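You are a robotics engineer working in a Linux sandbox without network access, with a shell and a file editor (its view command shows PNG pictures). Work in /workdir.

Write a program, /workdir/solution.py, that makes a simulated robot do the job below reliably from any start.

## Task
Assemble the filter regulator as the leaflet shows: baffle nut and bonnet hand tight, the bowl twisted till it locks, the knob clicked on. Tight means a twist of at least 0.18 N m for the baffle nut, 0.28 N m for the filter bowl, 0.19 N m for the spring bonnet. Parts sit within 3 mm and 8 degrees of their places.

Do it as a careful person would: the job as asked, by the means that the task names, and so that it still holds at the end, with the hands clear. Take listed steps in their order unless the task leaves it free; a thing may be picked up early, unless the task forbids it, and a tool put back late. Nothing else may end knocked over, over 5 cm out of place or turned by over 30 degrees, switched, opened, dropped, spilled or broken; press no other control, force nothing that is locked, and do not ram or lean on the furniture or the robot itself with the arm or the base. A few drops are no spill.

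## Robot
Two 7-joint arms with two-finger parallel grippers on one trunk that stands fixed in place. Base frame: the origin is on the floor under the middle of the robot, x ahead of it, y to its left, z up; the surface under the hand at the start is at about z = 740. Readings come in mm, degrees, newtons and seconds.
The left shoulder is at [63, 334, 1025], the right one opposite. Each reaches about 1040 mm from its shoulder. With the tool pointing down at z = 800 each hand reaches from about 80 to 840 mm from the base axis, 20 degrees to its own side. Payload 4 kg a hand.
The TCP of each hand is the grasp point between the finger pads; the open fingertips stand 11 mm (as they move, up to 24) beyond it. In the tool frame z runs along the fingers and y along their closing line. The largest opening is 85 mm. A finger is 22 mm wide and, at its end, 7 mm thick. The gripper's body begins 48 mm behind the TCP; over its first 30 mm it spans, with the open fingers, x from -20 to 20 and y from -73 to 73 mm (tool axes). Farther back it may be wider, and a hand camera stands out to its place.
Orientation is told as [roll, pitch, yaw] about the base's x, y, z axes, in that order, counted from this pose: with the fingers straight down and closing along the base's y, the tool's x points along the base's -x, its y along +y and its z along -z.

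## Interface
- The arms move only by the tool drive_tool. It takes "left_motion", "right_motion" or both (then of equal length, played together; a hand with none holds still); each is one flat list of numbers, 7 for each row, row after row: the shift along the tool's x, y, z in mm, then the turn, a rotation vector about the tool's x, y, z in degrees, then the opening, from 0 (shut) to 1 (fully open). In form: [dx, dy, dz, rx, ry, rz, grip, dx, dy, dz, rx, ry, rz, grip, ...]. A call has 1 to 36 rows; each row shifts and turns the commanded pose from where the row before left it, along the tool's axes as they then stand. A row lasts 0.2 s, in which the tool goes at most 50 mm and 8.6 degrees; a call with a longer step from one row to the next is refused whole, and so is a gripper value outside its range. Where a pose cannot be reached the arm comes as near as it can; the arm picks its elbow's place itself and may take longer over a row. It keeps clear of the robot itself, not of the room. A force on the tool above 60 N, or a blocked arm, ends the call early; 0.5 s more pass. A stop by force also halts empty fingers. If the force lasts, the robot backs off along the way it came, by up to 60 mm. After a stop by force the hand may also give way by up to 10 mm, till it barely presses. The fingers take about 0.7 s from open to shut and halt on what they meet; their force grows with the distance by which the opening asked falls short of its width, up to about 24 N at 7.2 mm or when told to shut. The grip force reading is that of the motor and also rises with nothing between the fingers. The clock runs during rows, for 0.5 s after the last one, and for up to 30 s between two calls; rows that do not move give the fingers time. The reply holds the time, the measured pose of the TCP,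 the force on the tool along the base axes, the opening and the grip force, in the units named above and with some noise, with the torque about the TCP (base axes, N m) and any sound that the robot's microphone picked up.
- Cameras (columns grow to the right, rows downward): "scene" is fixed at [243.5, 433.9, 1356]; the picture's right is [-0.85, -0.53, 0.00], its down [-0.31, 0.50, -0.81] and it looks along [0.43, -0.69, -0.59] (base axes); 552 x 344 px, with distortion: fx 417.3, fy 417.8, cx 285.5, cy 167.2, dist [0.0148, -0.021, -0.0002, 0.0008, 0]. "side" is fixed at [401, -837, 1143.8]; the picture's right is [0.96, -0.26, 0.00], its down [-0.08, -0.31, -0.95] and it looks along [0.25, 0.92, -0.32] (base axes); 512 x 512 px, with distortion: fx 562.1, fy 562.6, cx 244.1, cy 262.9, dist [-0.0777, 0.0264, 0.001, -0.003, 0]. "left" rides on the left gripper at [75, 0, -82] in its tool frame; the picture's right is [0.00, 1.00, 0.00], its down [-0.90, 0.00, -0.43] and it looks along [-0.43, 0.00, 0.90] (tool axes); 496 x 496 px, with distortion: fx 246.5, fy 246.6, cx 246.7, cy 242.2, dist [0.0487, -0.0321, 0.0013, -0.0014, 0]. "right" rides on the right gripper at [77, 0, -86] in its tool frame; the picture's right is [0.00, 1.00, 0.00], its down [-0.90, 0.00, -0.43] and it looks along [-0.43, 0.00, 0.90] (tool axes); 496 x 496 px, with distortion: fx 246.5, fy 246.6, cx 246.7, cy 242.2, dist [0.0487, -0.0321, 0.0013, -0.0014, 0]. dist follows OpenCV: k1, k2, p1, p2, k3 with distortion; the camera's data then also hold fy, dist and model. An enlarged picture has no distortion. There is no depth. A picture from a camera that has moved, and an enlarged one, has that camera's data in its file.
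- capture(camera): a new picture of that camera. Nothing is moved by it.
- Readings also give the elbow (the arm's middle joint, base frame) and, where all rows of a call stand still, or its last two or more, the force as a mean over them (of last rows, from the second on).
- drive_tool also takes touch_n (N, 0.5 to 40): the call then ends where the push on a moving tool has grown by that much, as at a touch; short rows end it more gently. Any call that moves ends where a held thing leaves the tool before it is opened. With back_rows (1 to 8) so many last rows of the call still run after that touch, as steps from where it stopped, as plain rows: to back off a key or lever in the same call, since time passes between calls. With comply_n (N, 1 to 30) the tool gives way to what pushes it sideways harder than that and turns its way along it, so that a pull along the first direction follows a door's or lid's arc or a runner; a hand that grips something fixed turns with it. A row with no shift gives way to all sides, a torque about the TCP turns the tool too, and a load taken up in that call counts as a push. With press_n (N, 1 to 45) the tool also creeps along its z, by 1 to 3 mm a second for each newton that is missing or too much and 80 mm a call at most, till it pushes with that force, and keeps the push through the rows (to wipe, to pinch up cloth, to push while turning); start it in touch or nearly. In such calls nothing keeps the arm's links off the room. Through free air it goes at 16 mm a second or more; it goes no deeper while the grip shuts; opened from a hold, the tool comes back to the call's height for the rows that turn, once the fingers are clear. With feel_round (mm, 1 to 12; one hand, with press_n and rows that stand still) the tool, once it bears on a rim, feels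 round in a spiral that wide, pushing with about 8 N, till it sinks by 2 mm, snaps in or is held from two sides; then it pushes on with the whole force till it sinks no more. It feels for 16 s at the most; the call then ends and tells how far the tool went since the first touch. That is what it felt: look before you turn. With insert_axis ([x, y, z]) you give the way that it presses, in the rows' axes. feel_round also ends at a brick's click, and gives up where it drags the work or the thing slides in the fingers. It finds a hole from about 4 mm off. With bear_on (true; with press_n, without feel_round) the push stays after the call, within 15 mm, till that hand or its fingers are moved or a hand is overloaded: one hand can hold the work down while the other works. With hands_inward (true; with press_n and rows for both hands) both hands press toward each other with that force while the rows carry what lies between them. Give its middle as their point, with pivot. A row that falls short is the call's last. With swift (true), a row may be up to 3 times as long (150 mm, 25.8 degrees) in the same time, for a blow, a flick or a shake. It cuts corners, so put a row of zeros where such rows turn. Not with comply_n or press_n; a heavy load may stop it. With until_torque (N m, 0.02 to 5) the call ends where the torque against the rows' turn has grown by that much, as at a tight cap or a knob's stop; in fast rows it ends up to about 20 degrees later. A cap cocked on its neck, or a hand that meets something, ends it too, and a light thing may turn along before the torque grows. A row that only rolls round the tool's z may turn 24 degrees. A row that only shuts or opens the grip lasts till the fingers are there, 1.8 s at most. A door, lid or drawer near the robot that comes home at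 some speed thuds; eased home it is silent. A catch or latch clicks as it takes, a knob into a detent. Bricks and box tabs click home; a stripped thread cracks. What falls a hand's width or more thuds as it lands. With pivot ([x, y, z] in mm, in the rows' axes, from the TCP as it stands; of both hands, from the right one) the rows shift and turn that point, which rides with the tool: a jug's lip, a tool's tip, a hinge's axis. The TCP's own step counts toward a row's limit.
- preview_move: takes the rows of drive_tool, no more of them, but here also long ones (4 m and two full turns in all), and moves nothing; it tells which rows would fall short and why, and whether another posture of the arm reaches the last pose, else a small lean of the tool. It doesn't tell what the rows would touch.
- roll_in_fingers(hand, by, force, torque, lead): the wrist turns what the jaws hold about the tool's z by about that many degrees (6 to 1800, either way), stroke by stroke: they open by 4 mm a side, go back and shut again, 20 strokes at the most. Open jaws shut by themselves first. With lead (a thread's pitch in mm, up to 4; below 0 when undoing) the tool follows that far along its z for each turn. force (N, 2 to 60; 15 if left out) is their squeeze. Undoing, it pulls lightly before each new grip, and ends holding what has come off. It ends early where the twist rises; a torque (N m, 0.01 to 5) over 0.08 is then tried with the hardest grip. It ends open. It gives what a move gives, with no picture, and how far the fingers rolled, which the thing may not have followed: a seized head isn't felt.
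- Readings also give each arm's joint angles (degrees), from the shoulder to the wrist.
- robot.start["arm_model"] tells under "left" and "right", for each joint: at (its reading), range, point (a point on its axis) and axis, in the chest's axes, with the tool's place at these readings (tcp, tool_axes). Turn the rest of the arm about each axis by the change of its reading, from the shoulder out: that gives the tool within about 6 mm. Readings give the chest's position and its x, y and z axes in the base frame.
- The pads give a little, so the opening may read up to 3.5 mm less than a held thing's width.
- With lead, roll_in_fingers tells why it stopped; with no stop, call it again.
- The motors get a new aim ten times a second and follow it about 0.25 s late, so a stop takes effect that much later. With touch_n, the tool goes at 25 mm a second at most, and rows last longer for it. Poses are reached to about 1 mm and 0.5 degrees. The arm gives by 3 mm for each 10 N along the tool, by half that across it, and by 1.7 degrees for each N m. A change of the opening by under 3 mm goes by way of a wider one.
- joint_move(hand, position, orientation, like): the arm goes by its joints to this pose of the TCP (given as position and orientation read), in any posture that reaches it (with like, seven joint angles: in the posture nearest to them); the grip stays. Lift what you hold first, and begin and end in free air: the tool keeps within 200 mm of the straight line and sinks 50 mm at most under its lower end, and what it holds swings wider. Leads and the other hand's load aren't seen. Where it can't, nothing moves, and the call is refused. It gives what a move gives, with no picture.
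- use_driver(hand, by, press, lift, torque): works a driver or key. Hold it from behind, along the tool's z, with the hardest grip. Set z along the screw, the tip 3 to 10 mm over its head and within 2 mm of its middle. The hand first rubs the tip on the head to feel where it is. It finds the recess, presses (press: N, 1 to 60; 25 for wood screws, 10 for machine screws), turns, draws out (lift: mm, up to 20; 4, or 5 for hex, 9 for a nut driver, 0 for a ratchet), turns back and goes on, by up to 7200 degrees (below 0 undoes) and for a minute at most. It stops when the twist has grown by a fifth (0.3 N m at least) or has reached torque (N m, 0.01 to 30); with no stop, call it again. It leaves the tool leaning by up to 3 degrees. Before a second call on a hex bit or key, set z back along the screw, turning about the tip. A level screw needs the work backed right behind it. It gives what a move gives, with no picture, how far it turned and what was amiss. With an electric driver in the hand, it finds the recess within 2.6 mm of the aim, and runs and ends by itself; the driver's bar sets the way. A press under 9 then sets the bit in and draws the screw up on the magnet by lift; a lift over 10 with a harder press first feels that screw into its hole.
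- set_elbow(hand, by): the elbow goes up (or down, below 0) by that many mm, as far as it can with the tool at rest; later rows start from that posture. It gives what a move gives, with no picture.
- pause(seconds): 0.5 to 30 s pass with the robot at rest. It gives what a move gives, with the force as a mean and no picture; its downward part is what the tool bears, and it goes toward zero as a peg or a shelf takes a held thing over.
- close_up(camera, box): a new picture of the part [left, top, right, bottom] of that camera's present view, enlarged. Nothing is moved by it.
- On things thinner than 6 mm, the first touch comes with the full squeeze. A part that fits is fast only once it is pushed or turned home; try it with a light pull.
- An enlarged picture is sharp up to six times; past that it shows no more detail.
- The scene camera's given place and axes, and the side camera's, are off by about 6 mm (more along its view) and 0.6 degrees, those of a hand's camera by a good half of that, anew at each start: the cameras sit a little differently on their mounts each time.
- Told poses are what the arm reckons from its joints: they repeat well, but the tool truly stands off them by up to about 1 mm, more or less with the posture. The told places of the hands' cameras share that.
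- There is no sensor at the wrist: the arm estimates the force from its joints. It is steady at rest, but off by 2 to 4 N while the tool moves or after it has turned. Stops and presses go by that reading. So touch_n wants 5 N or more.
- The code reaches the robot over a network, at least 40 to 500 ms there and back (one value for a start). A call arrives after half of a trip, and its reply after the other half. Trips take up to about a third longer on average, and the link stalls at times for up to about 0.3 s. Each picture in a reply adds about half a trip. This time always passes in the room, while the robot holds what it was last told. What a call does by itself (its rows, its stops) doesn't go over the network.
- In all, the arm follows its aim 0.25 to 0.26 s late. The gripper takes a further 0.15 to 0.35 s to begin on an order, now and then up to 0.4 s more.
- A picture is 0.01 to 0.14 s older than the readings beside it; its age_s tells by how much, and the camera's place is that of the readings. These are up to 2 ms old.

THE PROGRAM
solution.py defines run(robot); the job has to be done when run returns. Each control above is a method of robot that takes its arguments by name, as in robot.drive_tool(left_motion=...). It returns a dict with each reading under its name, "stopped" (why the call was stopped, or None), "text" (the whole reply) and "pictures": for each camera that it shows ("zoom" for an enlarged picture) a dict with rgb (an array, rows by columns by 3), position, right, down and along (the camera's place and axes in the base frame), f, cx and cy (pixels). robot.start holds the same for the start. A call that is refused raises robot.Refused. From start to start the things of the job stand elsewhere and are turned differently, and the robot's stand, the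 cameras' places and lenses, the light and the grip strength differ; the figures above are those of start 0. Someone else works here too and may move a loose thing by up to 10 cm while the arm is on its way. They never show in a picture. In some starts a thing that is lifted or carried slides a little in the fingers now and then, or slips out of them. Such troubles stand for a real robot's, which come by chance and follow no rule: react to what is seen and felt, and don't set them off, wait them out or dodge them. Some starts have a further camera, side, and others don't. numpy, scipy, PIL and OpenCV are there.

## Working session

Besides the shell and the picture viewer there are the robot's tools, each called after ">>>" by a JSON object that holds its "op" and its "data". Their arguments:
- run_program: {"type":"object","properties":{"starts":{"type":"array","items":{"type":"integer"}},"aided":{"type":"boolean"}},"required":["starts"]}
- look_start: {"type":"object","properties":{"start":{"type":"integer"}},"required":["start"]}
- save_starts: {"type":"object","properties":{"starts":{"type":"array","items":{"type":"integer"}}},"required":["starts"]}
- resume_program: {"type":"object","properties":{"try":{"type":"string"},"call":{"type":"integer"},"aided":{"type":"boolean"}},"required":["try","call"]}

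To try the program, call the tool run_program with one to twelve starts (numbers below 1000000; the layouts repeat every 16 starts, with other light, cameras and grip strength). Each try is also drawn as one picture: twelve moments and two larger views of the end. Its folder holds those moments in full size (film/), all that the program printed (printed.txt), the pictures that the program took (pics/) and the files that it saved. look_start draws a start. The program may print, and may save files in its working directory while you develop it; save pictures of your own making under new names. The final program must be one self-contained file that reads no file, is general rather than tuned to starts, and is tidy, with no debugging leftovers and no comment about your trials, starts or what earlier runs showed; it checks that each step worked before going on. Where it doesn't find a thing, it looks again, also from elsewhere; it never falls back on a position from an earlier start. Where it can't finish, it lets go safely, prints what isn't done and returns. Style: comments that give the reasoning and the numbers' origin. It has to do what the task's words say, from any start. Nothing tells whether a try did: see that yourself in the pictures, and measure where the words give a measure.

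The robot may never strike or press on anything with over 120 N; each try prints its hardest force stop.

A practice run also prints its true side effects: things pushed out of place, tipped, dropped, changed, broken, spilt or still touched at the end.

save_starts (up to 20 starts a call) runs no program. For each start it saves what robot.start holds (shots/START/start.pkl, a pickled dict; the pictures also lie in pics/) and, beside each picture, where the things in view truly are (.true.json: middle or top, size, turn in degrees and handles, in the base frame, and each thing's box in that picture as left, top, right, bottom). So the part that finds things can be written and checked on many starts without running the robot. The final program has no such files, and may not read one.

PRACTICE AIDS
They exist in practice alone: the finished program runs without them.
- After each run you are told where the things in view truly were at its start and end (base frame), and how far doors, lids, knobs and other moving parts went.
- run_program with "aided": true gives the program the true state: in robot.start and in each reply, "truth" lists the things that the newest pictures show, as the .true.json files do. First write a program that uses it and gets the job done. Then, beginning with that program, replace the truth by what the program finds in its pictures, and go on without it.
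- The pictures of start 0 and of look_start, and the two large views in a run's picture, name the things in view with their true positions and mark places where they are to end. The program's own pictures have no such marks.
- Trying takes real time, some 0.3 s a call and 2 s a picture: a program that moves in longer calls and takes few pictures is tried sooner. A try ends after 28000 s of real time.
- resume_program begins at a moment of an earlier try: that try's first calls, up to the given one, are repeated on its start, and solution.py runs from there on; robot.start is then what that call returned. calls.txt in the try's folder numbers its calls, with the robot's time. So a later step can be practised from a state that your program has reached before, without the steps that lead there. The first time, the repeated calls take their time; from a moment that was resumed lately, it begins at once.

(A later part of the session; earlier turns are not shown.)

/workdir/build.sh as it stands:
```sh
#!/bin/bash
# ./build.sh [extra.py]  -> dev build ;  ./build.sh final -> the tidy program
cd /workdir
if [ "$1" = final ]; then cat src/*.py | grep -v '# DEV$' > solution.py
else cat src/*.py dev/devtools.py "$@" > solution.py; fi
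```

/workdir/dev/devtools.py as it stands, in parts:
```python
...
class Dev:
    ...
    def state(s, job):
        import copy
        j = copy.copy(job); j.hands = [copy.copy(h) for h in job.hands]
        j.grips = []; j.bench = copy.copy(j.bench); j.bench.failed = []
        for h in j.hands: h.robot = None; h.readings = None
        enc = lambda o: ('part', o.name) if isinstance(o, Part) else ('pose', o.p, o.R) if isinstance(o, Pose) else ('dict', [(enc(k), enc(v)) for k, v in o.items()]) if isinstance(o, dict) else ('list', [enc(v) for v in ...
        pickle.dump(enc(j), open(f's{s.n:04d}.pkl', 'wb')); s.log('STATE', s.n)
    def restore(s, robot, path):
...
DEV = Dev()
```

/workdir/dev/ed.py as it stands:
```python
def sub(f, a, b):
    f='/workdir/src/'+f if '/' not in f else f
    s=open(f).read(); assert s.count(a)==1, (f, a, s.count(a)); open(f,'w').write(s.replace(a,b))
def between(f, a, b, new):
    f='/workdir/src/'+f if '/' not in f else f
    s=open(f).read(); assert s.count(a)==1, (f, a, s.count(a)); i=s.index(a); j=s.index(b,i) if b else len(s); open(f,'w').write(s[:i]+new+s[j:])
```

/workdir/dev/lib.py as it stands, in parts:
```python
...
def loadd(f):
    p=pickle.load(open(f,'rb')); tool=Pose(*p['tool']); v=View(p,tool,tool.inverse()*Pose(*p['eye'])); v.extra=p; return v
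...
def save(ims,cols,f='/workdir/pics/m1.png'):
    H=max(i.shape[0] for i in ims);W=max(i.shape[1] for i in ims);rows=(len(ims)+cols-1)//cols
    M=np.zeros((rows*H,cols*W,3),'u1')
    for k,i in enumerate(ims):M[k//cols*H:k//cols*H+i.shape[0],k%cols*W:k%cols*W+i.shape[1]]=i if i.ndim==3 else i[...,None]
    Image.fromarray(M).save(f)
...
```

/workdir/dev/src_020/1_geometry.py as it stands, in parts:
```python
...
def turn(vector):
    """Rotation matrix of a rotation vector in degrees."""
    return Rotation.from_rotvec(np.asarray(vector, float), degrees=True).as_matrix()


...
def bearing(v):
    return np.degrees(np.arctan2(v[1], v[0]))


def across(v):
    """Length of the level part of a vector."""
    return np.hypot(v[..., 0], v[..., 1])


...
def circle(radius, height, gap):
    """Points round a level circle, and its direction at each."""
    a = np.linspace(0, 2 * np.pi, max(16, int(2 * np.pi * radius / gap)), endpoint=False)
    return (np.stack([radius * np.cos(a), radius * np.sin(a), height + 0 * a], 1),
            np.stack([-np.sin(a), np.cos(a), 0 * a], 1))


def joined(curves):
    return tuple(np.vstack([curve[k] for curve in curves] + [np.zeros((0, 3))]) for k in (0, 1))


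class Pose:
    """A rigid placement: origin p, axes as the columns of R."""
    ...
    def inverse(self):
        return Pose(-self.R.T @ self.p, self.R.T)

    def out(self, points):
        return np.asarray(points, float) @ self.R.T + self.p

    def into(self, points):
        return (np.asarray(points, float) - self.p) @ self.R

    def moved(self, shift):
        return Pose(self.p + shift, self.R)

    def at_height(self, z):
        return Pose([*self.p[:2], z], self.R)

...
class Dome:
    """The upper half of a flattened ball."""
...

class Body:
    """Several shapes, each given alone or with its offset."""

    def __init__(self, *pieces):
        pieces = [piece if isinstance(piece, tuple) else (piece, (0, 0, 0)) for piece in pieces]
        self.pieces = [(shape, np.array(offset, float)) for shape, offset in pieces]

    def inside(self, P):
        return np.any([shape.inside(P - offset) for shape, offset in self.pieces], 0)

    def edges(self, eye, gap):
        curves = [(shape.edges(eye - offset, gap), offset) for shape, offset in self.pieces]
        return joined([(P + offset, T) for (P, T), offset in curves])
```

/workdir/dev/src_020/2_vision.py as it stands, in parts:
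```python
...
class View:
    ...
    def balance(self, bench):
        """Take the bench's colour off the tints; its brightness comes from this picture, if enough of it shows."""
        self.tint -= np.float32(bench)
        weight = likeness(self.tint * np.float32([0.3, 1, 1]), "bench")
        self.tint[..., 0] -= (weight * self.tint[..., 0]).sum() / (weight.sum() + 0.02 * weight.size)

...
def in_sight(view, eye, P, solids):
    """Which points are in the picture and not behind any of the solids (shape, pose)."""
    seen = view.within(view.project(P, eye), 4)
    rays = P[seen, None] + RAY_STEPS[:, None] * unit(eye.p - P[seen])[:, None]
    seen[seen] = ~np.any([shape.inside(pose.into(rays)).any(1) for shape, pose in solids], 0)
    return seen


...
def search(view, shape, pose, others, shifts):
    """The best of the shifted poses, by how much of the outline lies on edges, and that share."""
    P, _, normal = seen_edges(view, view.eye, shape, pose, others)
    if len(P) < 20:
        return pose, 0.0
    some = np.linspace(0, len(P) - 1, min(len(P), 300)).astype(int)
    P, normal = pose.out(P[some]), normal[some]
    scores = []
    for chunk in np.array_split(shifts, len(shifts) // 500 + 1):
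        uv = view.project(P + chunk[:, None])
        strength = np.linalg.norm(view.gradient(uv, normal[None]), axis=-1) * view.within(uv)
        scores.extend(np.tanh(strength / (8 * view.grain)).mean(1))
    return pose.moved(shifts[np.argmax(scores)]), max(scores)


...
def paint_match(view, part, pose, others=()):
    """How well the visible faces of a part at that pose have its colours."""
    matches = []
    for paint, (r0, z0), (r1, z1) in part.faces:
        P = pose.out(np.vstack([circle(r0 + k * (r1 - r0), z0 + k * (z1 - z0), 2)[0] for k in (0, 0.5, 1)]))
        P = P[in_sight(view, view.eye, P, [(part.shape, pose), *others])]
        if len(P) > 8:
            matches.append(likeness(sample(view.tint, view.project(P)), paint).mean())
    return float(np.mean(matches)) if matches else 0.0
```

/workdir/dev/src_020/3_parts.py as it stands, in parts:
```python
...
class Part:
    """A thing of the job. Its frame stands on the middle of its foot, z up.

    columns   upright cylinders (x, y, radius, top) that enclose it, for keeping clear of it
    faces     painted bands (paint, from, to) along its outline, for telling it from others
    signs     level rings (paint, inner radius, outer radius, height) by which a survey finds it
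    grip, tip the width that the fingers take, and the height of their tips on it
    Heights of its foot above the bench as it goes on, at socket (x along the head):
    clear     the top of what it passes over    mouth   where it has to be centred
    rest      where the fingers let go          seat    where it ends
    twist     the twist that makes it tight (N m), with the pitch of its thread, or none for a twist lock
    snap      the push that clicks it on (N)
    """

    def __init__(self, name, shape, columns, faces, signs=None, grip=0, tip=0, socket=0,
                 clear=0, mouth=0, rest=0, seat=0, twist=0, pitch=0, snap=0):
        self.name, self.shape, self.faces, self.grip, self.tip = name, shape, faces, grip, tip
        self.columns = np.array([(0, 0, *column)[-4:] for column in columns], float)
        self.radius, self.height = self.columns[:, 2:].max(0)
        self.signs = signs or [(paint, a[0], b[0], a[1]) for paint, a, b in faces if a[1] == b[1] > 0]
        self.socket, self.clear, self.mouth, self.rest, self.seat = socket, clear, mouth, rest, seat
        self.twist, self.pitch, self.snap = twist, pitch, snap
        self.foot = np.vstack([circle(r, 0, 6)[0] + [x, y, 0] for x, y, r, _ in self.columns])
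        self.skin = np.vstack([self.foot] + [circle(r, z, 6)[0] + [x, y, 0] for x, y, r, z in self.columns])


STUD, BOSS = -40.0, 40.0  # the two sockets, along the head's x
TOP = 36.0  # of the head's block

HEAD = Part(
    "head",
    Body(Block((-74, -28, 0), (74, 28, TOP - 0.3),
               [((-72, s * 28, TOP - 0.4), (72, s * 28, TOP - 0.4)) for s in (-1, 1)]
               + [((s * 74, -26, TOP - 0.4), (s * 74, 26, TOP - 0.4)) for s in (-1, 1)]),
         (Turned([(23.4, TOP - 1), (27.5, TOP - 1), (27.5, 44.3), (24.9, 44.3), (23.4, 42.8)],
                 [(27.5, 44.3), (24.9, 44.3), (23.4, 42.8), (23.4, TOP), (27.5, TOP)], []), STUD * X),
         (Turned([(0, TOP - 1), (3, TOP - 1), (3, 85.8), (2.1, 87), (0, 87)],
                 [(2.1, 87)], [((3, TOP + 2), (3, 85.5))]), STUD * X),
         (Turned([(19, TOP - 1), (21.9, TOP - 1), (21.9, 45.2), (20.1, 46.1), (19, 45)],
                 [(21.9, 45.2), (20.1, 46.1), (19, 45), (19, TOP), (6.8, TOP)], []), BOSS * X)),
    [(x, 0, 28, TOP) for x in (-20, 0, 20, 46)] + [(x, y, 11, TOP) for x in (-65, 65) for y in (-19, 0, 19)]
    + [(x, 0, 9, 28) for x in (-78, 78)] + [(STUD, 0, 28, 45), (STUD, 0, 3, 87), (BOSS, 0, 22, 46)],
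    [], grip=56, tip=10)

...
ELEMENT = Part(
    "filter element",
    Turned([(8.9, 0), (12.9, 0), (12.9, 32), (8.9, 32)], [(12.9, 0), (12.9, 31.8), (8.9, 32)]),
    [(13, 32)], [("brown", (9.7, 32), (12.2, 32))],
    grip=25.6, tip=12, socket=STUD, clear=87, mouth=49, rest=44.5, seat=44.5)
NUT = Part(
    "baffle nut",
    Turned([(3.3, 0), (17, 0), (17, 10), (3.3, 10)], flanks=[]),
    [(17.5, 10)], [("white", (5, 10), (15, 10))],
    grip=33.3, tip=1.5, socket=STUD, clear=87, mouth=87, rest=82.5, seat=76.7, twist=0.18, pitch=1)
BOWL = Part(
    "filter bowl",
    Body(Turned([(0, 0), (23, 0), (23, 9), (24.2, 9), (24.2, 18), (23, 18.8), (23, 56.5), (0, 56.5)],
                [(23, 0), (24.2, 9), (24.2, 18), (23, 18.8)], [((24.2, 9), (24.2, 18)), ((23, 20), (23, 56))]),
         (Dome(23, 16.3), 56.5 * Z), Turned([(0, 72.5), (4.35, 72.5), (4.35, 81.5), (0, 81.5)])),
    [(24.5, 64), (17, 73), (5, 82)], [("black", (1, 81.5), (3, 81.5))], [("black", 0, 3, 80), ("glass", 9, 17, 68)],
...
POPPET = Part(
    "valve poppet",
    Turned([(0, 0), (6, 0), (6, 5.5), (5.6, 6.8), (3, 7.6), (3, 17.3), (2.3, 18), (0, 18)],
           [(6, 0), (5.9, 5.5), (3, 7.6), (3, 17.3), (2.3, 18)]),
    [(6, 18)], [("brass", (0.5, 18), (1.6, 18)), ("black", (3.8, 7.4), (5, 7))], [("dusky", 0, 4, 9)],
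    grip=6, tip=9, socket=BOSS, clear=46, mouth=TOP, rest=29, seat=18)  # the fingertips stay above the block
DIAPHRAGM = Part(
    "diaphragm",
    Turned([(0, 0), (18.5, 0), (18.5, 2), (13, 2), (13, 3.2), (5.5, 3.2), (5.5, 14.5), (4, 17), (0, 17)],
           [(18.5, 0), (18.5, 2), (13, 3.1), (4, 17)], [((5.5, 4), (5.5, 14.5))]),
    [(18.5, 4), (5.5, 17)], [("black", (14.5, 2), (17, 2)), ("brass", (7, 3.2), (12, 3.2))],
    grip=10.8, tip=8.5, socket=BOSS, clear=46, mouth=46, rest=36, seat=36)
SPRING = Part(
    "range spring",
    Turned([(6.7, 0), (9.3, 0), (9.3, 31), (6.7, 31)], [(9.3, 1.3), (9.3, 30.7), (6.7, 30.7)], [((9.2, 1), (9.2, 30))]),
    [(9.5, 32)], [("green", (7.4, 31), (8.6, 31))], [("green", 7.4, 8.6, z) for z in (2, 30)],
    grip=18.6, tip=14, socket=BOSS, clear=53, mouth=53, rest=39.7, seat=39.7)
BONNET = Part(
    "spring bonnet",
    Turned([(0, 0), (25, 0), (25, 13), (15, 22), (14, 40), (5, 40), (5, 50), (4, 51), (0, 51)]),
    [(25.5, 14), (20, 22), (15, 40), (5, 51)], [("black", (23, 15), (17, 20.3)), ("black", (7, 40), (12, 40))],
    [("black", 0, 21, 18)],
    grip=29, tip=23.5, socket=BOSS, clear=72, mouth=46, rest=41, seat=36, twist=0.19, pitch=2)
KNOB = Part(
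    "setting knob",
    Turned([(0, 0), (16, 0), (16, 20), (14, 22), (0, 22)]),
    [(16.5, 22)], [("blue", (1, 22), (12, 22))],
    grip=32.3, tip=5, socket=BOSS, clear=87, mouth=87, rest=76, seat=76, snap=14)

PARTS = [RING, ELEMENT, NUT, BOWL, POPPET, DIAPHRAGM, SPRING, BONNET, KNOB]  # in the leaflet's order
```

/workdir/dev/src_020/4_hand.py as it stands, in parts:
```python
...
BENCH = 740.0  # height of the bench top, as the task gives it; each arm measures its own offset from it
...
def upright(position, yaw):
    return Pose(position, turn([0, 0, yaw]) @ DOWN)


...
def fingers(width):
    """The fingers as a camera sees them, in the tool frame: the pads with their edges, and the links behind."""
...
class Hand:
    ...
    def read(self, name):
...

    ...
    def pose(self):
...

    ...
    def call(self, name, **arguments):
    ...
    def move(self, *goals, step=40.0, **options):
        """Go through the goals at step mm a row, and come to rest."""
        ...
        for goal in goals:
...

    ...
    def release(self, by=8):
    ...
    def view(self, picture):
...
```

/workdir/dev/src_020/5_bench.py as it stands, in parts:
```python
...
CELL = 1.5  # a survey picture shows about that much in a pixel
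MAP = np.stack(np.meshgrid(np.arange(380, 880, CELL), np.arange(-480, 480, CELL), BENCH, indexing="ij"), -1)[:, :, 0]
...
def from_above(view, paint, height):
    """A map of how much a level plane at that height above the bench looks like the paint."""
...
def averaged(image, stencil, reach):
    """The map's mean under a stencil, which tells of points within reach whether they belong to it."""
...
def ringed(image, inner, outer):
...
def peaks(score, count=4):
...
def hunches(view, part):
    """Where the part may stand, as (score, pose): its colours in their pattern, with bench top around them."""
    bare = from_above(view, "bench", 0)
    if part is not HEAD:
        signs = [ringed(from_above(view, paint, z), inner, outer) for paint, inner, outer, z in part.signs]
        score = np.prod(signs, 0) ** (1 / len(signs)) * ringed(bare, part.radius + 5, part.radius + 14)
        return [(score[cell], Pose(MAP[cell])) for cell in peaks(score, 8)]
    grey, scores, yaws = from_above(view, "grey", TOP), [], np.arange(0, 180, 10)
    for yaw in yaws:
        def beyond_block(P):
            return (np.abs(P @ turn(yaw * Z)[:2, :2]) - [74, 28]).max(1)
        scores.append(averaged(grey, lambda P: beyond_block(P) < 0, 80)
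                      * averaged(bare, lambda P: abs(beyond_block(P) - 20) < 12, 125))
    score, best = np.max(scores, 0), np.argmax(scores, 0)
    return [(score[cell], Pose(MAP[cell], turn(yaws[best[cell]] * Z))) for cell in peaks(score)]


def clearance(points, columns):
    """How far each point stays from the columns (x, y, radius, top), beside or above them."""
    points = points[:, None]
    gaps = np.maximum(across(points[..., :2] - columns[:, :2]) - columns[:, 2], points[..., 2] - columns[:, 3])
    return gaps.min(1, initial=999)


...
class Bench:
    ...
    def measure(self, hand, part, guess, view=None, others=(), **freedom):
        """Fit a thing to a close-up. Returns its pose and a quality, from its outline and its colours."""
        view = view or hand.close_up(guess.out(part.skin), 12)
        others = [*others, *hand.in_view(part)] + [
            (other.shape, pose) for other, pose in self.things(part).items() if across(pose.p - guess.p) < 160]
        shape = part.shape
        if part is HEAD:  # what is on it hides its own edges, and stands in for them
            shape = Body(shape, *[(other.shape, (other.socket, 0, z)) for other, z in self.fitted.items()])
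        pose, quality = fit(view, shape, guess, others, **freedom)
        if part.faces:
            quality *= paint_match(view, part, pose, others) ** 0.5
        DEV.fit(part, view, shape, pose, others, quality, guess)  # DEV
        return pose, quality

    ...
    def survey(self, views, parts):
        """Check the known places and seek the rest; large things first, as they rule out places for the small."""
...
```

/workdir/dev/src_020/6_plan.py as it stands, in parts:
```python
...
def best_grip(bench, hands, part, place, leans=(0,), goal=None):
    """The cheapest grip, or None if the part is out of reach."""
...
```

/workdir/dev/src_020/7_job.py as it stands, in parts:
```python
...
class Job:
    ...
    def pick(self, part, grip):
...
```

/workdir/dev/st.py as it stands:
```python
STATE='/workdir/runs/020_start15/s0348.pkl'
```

```bash
cd /workdir; cat > dev/e1.py <<'E'
exec(open('/workdir/dev/ed.py').read())
# ---- geometry: pieces may be turned too
between('1_geometry.py', 'class Body:', None, '''class Body:
    """Several shapes, each given alone or with its pose."""

    def __init__(self, *pieces):
        self.pieces = [piece if isinstance(piece, tuple) else (piece, Pose()) for piece in pieces]

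    def inside(self, P):
        return np.any([shape.inside(pose.into(P)) for shape, pose in self.pieces], 0)

    def edges(self, eye, gap):
        curves = [(shape.edges(pose.into(eye), gap), pose) for shape, pose in self.pieces]
        return joined([(pose.out(P), T @ pose.R.T) for (P, T), pose in curves])


''')
sub('3_parts.py', '(23.4, TOP), (27.5, TOP)], []), STUD * X),', '(23.4, TOP), (27.5, TOP)], []), Pose(STUD * X)),')
sub('3_parts.py', '[((3, TOP + 2), (3, 85.5))]), STUD * X),', '[((3, TOP + 2), (3, 85.5))]), Pose(STUD * X)),')
sub('3_parts.py', '(6.8, TOP)], []), BOSS * X)),', '(6.8, TOP)], []), Pose(BOSS * X))),')
sub('3_parts.py', '(Dome(23, 16.3), 56.5 * Z),', '(Dome(23, 16.3), Pose(56.5 * Z)),')
sub('5_bench.py', '(other.shape, (other.socket, 0, z))', '(other.shape, Pose([other.socket, 0, z]))')
# ---- vision
sub('2_vision.py', '''    return pose.moved(shifts[np.argmax(scores)]), max(scores)
''', '''    scores *= 1 - 0.1 * (across(shifts) / across(shifts).max()) ** 2  # of two that fit alike, the nearer is likelier
    return pose.moved(shifts[np.argmax(scores)]), max(scores)
''')
sub('2_vision.py', '''    for paint, (r0, z0), (r1, z1) in part.faces:
        P = pose.out(np.vstack([circle(r0 + k * (r1 - r0), z0 + k * (z1 - z0), 2)[0] for k in (0, 0.5, 1)]))
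        P = P[in_sight(view, view.eye, P, [(part.shape, pose), *others])]
''', '''    for paint, P in part.patches:
        P = pose.out(P)[in_sight(view, view.eye, pose.out(P), [(part.shape, pose), *others])]
''')
sub('5_bench.py', 'if part.faces:', 'if part.patches:')
# ---- parts
sub('3_parts.py', '''    signs     level rings (paint, inner radius, outer radius, height) by which a survey finds it
''', '''    signs     level rings (paint, inner radius, outer radius, height) by which a survey finds it, or if it is
              oblong, level strips along its x (paint, from, to, height, half width)
''')
sub('3_parts.py', '''        self.name, self.shape, self.faces, self.grip, self.tip = name, shape, faces, grip, tip
        self.columns = np.array([(0, 0, *column)[-4:] for column in columns], float)
        self.radius, self.height = self.columns[:, 2:].max(0)
        self.signs = signs or [(paint, a[0], b[0], a[1]) for paint, a, b in faces if a[1] == b[1] > 0]
''', '''        self.name, self.shape, self.grip, self.tip = name, shape, grip, tip
        self.columns = np.array([(0, 0, *column)[-4:] for column in columns], float)
        self.oblong = self.columns[:, :2].any()
        self.radius, self.height = (abs(self.columns[:, 0]) + self.columns[:, 2]).max(), self.columns[:, 3].max()
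        self.patches = [(paint, np.vstack([circle(*v, 2)[0] for v in np.linspace(a, b, 3)])) for paint, a, b in faces]
        self.signs = signs or [(paint, a[0], b[0], a[1]) for paint, a, b in faces if a[1] == b[1] > 0]
''')
sub('3_parts.py', '''

STUD, BOSS =''', '''

class Fallen(Part):
    """A part that lies on its side, as a thing of its own. Its x runs along the part's axis toward the top.

    Its origin is under the place where the fingers take it, which is "at" from the foot. sides are its faces now.
    """

    def __init__(self, part, at, tip, sides):
        radius = max(r for r, _ in part.shape_outline)
        self.part, self.frame = part, Pose([-at, 0, radius], turn(90 * Y))
        stations = [(z, part.columns[part.columns[:, 3] >= z, 2].max()) for z in np.linspace(0, part.height, 9)]
        super().__init__("fallen " + part.name, Body((part.shape, self.frame)),
                         [(z - at, 0, r, radius + r) for z, r in stations], sides,
                         [(paint, a[1] - at, b[1] - at, radius + 0.8 * a[0], 0.7 * a[0]) for paint, a, b in sides],
                         part.grip, tip)
        self.patches = [(paint, self.frame.out(P)) for paint, P in self.patches]


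STUD, BOSS =''')
sub('3_parts.py', '''    [], grip=56, tip=10)''', '''    [], [("grey", -74, 74, TOP, 28)], grip=56, tip=10)''')
sub('3_parts.py', '''  # in the leaflet's order
''', '''  # in the leaflet's order

# The slender ones topple when they slip from the fingers.
FALLEN = {fallen.part: fallen for fallen in (
    Fallen(ELEMENT, 18, 4, [("brown", (12.9, 2), (12.9, 30))]),
    Fallen(BOWL, 42, 14, [("black", (24.2, 10), (24.2, 17)), ("glass", (23, 25), (23, 55)),
                          ("black", (4.35, 74), (4.35, 80))]),
    Fallen(POPPET, 13, 1, [("black", (6, 1), (6, 4.5)), ("dusky", (3, 9), (3, 17))]),
    Fallen(SPRING, 18, 2, [("green", (9.3, 2), (9.3, 29))]))}
''')
sub('3_parts.py', 'radius = max(r for r, _ in part.shape_outline)', 'radius = part.radius')
# ---- bench
between('5_bench.py', '    if part is not HEAD:\n        signs', 'def clearance', '''    if not part.oblong:
        signs = [ringed(from_above(view, paint, z), inner, outer) for paint, inner, outer, z in part.signs]
        score = np.prod(signs, 0) ** (1 / len(signs)) * ringed(bare, part.radius + 5, part.radius + 14)
        return [(score[cell], Pose(MAP[cell])) for cell in peaks(score, 8)]
    maps, scores, yaws = [from_above(view, sign[0], sign[3]) for sign in part.signs], [], np.arange(0, 360, 10)
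    for yaw in yaws:
        def beyond(P, low, high, half):
            return (np.abs(P @ turn(yaw * Z)[:2, :2] - [(low + high) / 2, 0]) - [(high - low) / 2, half]).max(1)
        signs = [averaged(image, lambda P: beyond(P, low, high, half) < CELL / 2, part.radius)
                 for image, (_, low, high, _, half) in zip(maps, part.signs)]
        outline = part.columns[:, 0].min(), part.columns[:, 0].max(), part.columns[:, 2].max()
        scores.append(np.prod(signs, 0) ** (1 / len(signs))
                      * averaged(bare, lambda P: abs(beyond(P, *outline) - 20) < 12, part.radius + 40))
    score, best = np.max(scores, 0), np.argmax(scores, 0)
    return [(score[cell], Pose(MAP[cell], turn(yaws[best[cell]] * Z))) for cell in peaks(score)]


''')
E
python3 dev/e1.py; cat > dev/x3.py <<'E'

def topple(job, part, yaw):
    job.survey()
    grip = best_grip(job.bench, job.hands, part, job.bench.places[part])
    job.pick(part, grip); hand = grip.hand
    place = Pose((hand.aim * hand.held).at_height(BENCH).p)
    held = hand.held
    R = upright([0, 0, 0], yaw).R @ turn(55 * Y)
    # keep it where it was, tipped over
    tipped = Pose(place.p, R @ held.R)
    tipped = tipped.moved((BENCH + 3 - tipped.out(part.skin)[:, 2].min()) * Z)
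    goal = tipped * held.inverse()
    hand.move(hand.aim.at_height(BENCH + 170), goal.at_height(BENCH + 170)); hand.move(goal, step=10, touch_n=10)
    hand.release(16); hand.call('pause', seconds=1); hand.move(hand.aim.at_height(BENCH + 170), step=15)
    hand.move(upright(hand.aim.p, 0))
    job.todo.remove(part)
def run(robot):
    job = DEV.restore(robot, STATE)
    job.survey()
    for part, yaw in ((POPPET, -90), (SPRING, 180), (ELEMENT, 150), (BOWL, 120)):
        topple(job, part, yaw)
    job.survey()
    job.todo = PARTS[1:]
    DEV.state(job)
E
echo "STATE='/workdir/runs/020_start14/s0162.pkl'" > dev/st.py; ./build.sh dev/st.py dev/x3.py; python3 -c "
exec(open('dev/lib.py').read())
for f in FALLEN.values(): print(f.name,f.radius,f.height,f.signs)
print(HEAD.radius)"; grep -n "radius" src/5_bench.py src/6_plan.py src/7_job.py | cut -c1-170
```

```text
fallen filter element 31.0 26.0 [('brown', -16, 12, np.float64(23.32), 9.03)]
fallen filter bowl 66.5 49.0 [('black', -32, -25, np.float64(43.86), 16.939999999999998), ('glass', -17, 13, np.float64(42.900000000000006), 16.099999999999998), ('black', 32, 38, np.float64(27.98), 3.0449999999999995)]
fallen valve poppet 19.0 12.0 [('black', -12, -8.5, np.float64(10.8), 4.199999999999999), ('dusky', -4, 4, np.float64(8.4), 2.0999999999999996)]
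fallen range spring 27.5 19.0 [('green', -16, 11, np.float64(16.94), 6.51)]
87.0
src/5_bench.py:40:        score = np.prod(signs, 0) ** (1 / len(signs)) * ringed(bare, part.radius + 5, part.radius + 14)
src/5_bench.py:46:        signs = [averaged(image, lambda P: beyond(P, low, high, half) < CELL / 2, part.radius)
src/5_bench.py:50:                      * averaged(bare, lambda P: abs(beyond(P, *outline) - 20) < 12, part.radius + 40))
src/5_bench.py:56:    """How far each point stays from the columns (x, y, radius, top), beside or above them."""
src/5_bench.py:152:        for x, y, radius, top in columns_of(self.things()):
src/5_bench.py:157:            cv2.line(usable, *ends, 1, int(2 * (1.2 * radius + 8) / CELL))
src/6_plan.py:79:    return cKDTree(points[points[:, 2] < part.height + 8, :2]).query(local[..., :2])[0] - part.radius
src/6_plan.py:137:    gap = clearance(spots, columns_of(bench.things(part))) - part.radius
```

>>> {"op": "resume_program", "data": {"try": "020_start14", "call": 162, "aided": true}}

```text
start 14: the program ran to its end; ended at 499 s after 124 calls; force stops 0; side effects: none; picture: runs/025_start14/film.png
truly, at the start (base frame, mm): regulator head middle [680.0, 19.0, 783.0], turned -91.0 degrees; swirl ring middle [521.0, 95.0, 746.0], turned 40.0 degrees; filter element middle [602.0, 58.0, 756.0], turned 108.0 degrees; valve poppet middle [659.0, -141.0, 749.0], turned -152.0 degrees; diaphragm middle [539.0, -238.0, 748.0], turned -13.0 degrees; range spring middle [506.0, 3.0, 756.0], turned -117.0 degrees; baffle nut middle [582.0, -57.0, 745.0], turned 165.0 degrees; filter bowl middle [599.0, 118.0, 781.0], turned 88.0 degrees; spring bonnet middle [687.0, -219.0, 765.0], turned -176.0 degrees; setting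 knob middle [518.0, -97.0, 751.0], turned 98.0 degrees; switching valve middle [545.0, -498.0, 773.0], turned -90.0 degrees; coil spring middle [538.0, 350.0, 747.0], turned 120.0 degrees; switching valve middle [633.0, -498.0, 773.0], turned -90.0 degrees; cylinder cap middle [614.0, 316.0, 744.0], turned -55.0 degrees; switching valve middle [545.0, -562.0, 773.0], turned -90.0 degrees; coil spring middle [542.0, 400.0, 747.0], turned 50.0 degrees
truly, at the end (base frame, mm): regulator head middle [670.0, 11.0, 783.0], turned -100.0 degrees; swirl ring middle [678.0, 51.0, 782.0], turned 28.0 degrees; filter element middle [587.0, 68.0, 753.0], turned -120.0 degrees; valve poppet middle [660.0, -143.0, 749.0], turned 127.0 degrees; diaphragm middle [539.0, -238.0, 748.0], turned -13.0 degrees; range spring middle [487.0, 5.0, 750.0], turned 94.0 degrees; baffle nut middle [582.0, -57.0, 745.0], turned 165.0 degrees; filter bowl middle [621.0, 201.0, 763.0], turned -150.0 degrees; spring bonnet middle [692.0, -220.0, 765.0], turned 179.0 degrees; setting knob middle [518.0, -97.0, 751.0], turned 98.0 degrees; cylinder cap middle [614.0, 316.0, 744.0], turned -55.0 degrees; cylinder cap middle [692.0, 316.0, 744.0], turned 15.0 degrees; regulator leaflet middle [856.0, 25.0, 873.0], turned -85.0 degrees; coil spring middle [538.0, 350.0, 747.0], turned 120.0 degrees; cylinder cap middle [610.0, 388.0, 744.0], turned -90.0 degrees; cylinder cap middle [688.0, 388.0, 744.0], turned -20.0 degrees
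```

```bash
cd /workdir; cat > dev/x3.py <<'E'

def topple(job, part, yaw):
    job.survey()
    place = job.bench.places[part]
    grip = best_grip(job.bench, job.hands, part, place, (30,))
    job.pick(part, grip); hand = grip.hand
    place = Pose([600, -130, BENCH])
    held = hand.held
    R = upright([0, 0, 0], yaw).R @ turn(52 * Y)
    tipped = Pose(place.p, R @ held.R)
    tipped = tipped.moved((BENCH + 5 - tipped.out(part.skin)[:, 2].min()) * Z)
    goal = tipped * held.inverse()
    hand.move(hand.aim.at_height(BENCH + 170), goal.at_height(BENCH + 170)); hand.move(goal, step=10, touch_n=10)
    hand.release(16); hand.call('pause', seconds=1); hand.move(hand.aim.at_height(BENCH + 170), step=15)
    hand.move(upright(hand.aim.p, 0))
    job.todo.remove(part)
def run(robot):
    job = DEV.restore(robot, STATE)
    job.todo = [POPPET, DIAPHRAGM, NUT, BONNET, KNOB]
    job.survey()
    topple(job, POPPET, -10)
    job.survey()
    job.todo = PARTS[1:]
    DEV.state(job)
E
ls runs/025_start14/[sv]*.pkl | tr '\n' ' '; echo "STATE='/workdir/runs/025_start14/s0286.pkl'" > dev/st.py; ./build.sh dev/st.py dev/x3.py
```

```text
runs/025_start14/s0286.pkl runs/025_start14/v0165.pkl runs/025_start14/v0166.pkl runs/025_start14/v0178.pkl runs/025_start14/v0179.pkl runs/025_start14/v0205.pkl runs/025_start14/v0206.pkl runs/025_start14/v0231.pkl runs/025_start14/v0232.pkl runs/025_start14/v0256.pkl runs/025_start14/v0257.pkl runs/025_start14/v0280.pkl runs/025_start14/v0281.pkl 
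```

>>> {"op": "resume_program", "data": {"try": "025_start14", "call": 286, "aided": true}}

```text
start 14: the program crashed; ended at 544 s after 33 calls; force stops 0; side effects: fr poppet is still touched; picture: runs/026_start14/film.png
truly, at the start (base frame, mm): regulator head middle [680.0, 19.0, 783.0], turned -91.0 degrees; swirl ring middle [521.0, 95.0, 746.0], turned 40.0 degrees; filter element middle [602.0, 58.0, 756.0], turned 108.0 degrees; valve poppet middle [659.0, -141.0, 749.0], turned -152.0 degrees; diaphragm middle [539.0, -238.0, 748.0], turned -13.0 degrees; range spring middle [506.0, 3.0, 756.0], turned -117.0 degrees; baffle nut middle [582.0, -57.0, 745.0], turned 165.0 degrees; filter bowl middle [599.0, 118.0, 781.0], turned 88.0 degrees; spring bonnet middle [687.0, -219.0, 765.0], turned -176.0 degrees; setting knob middle [518.0, -97.0, 751.0], turned 98.0 degrees; switching valve middle [545.0, -498.0, 773.0], turned -90.0 degrees; coil spring middle [538.0, 350.0, 747.0], turned 120.0 degrees; switching valve middle [633.0, -498.0, 773.0], turned -90.0 degrees; cylinder cap middle [614.0, 316.0, 744.0], turned -55.0 degrees; switching valve middle [545.0, -562.0, 773.0], turned -90.0 degrees; coil spring middle [542.0, 400.0, 747.0], turned 50.0 degrees
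truly, at the end (base frame, mm): regulator head middle [670.0, 11.0, 783.0], turned -100.0 degrees; swirl ring middle [678.0, 51.0, 782.0], turned 28.0 degrees; filter element middle [587.0, 68.0, 753.0], turned -120.0 degrees; valve poppet middle [624.0, -135.0, 886.0], turned 108.0 degrees; diaphragm middle [539.0, -238.0, 748.0], turned -13.0 degrees; range spring middle [487.0, 5.0, 750.0], turned 94.0 degrees; baffle nut middle [582.0, -57.0, 745.0], turned 165.0 degrees; filter bowl middle [621.0, 201.0, 763.0], turned -150.0 degrees; spring bonnet middle [692.0, -220.0, 765.0], turned 179.0 degrees; setting knob middle [518.0, -97.0, 751.0], turned 98.0 degrees; regulator leaflet middle [856.0, 25.0, 873.0], turned -85.0 degrees; coil spring middle [538.0, 450.0, 747.0], turned -20.0 degrees; coil spring middle [542.0, 400.0, 747.0], turned 50.0 degrees; coil spring middle [538.0, 350.0, 747.0], turned 120.0 degrees; coil spring middle [542.0, 500.0, 747.0], turned -90.0 degrees; thin piston middle [542.0, 560.0, 750.0], turned -90.0 degrees
Traceback (most recent call last):
  File "solution.py", line 1547, in run
    topple(job, POPPET, -10)
    ~~~~~~^^^^^^^^^^^^^^^^^^
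  File "solution.py", line 1539, in topple
    hand.move(hand.aim.at_height(BENCH + 170), goal.at_height(BENCH + 170)); hand.move(goal, step=10, touch_n=10)
    ~~~~~~~~~^^^^^^^^^^^^^^^^^^^^^^^^^^^^^^^^^^^^^^^^^^^^^^^^^^^^^^^^^^^^^^
  File "solution.py", line 664, in move
    return self.follow(poses + [at], **options)
           ~~~~~~~~~~~^^^^^^^^^^^^^^^^^^^^^^^^^
  File "solution.py", line 645, in follow
    raise Mishap(f"the {self.side} hand fell short of its aim")
<run_path>.Mishap: the right hand fell short of its aim
```

```bash
cd /workdir; sed -i 's/topple(job, POPPET, -10)/topple(job, POPPET, -85)/' dev/x3.py; ./build.sh dev/st.py dev/x3.py
```

```text
(no output)
```

>>> {"op": "resume_program", "data": {"try": "025_start14", "call": 286, "aided": true}}

```text
start 14: the program ran to its end; ended at 573 s after 47 calls; force stops 0; side effects: none; picture: runs/027_start14/film.png
truly, at the start (base frame, mm): regulator head middle [680.0, 19.0, 783.0], turned -91.0 degrees; swirl ring middle [521.0, 95.0, 746.0], turned 40.0 degrees; filter element middle [602.0, 58.0, 756.0], turned 108.0 degrees; valve poppet middle [659.0, -141.0, 749.0], turned -152.0 degrees; diaphragm middle [539.0, -238.0, 748.0], turned -13.0 degrees; range spring middle [506.0, 3.0, 756.0], turned -117.0 degrees; baffle nut middle [582.0, -57.0, 745.0], turned 165.0 degrees; filter bowl middle [599.0, 118.0, 781.0], turned 88.0 degrees; spring bonnet middle [687.0, -219.0, 765.0], turned -176.0 degrees; setting knob middle [518.0, -97.0, 751.0], turned 98.0 degrees; switching valve middle [545.0, -498.0, 773.0], turned -90.0 degrees; coil spring middle [538.0, 350.0, 747.0], turned 120.0 degrees; switching valve middle [633.0, -498.0, 773.0], turned -90.0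 degrees; cylinder cap middle [614.0, 316.0, 744.0], turned -55.0 degrees; switching valve middle [545.0, -562.0, 773.0], turned -90.0 degrees; coil spring middle [542.0, 400.0, 747.0], turned 50.0 degrees
truly, at the end (base frame, mm): regulator head middle [670.0, 11.0, 783.0], turned -100.0 degrees; swirl ring middle [678.0, 51.0, 782.0], turned 28.0 degrees; filter element middle [587.0, 68.0, 753.0], turned -120.0 degrees; valve poppet middle [600.0, -144.0, 745.0], turned -11.0 degrees; diaphragm middle [539.0, -238.0, 748.0], turned -13.0 degrees; range spring middle [487.0, 5.0, 750.0], turned 94.0 degrees; baffle nut middle [582.0, -57.0, 745.0], turned 165.0 degrees; filter bowl middle [621.0, 201.0, 763.0], turned -150.0 degrees; spring bonnet middle [692.0, -220.0, 765.0], turned 179.0 degrees; setting knob middle [518.0, -97.0, 751.0], turned 98.0 degrees; cylinder cap middle [614.0, 316.0, 744.0], turned -55.0 degrees; cylinder cap middle [692.0, 316.0, 744.0], turned 15.0 degrees; regulator leaflet middle [856.0, 25.0, 873.0], turned -85.0 degrees; coil spring middle [538.0, 350.0, 747.0], turned 120.0 degrees; cylinder cap middle [610.0, 388.0, 744.0], turned -90.0 degrees; cylinder cap middle [688.0, 388.0, 744.0], turned -20.0 degrees
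```

```bash
cd /workdir; ls runs/027_start14/[sv]*.pkl | tr '\n' ' '; cat > dev/t1.py <<'E'
exec(open('/workdir/dev/lib.py').read())
fs=sorted(glob.glob('runs/027_start14/v*.pkl'))[-2:]
ims=[]
for f in fs:
    v=loadd(f); v.balance(v.extra['bench'])
    im=cv2.resize(v.rgb.astype('u1'),None,fx=1.6,fy=1.6,interpolation=cv2.INTER_CUBIC)
    for part in FALLEN.values():
        t=time.time(); H=hunches(v,part); print(f[-9:],part.name,[(round(float(s),2),np.round(p.p[:2]).tolist(),round(bearing(p.R[:,0]))) for s,p in H],round(time.time()-t,1))
    ims.append(im)
save(ims,2)
E
python3 dev/t1.py
```

```text
runs/027_start14/s0333.pkl runs/027_start14/v0289.pkl runs/027_start14/v0290.pkl runs/027_start14/v0303.pkl runs/027_start14/v0304.pkl runs/027_start14/v0327.pkl runs/027_start14/v0328.pkl v0327.pkl fallen filter element [(0.82, [588.0, 69.0], -30), (0.04, [810.0, 375.0], 180), (0.04, [808.0, 458.0], 100), (0.03, [620.0, 248.0], -170)] 0.5
v0327.pkl fallen filter bowl [(0.38, [617.0, 201.0], 120), (0.31, [641.0, 458.0], 120), (0.21, [728.0, 470.0], 80), (0.17, [695.0, 440.0], 10)] 0.9
v0327.pkl fallen valve poppet [(0.44, [635.0, 177.0], -150), (0.41, [689.0, -206.0], -160), (0.19, [434.0, 134.0], -170), (0.18, [436.0, 106.0], -170)] 0.7
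v0327.pkl fallen range spring [(0.44, [491.0, 8.0], 0)] 0.5
v0328.pkl fallen filter element [(0.72, [587.0, 62.0], -30), (0.25, [538.0, -238.0], -110)] 0.5
v0328.pkl fallen filter bowl [(0.14, [653.0, -56.0], 70), (0.14, [665.0, -57.0], 90), (0.13, [452.0, -123.0], 100), (0.13, [689.0, -254.0], -80)] 0.9
v0328.pkl fallen valve poppet [(0.43, [677.0, -212.0], -140), (0.38, [706.0, -214.0], 40), (0.33, [694.0, -234.0], -110), (0.28, [592.0, 52.0], -160)] 0.7
v0328.pkl fallen range spring [(0.31, [491.0, -2.0], 0), (0.02, [634.0, -480.0], 180)] 0.5
```

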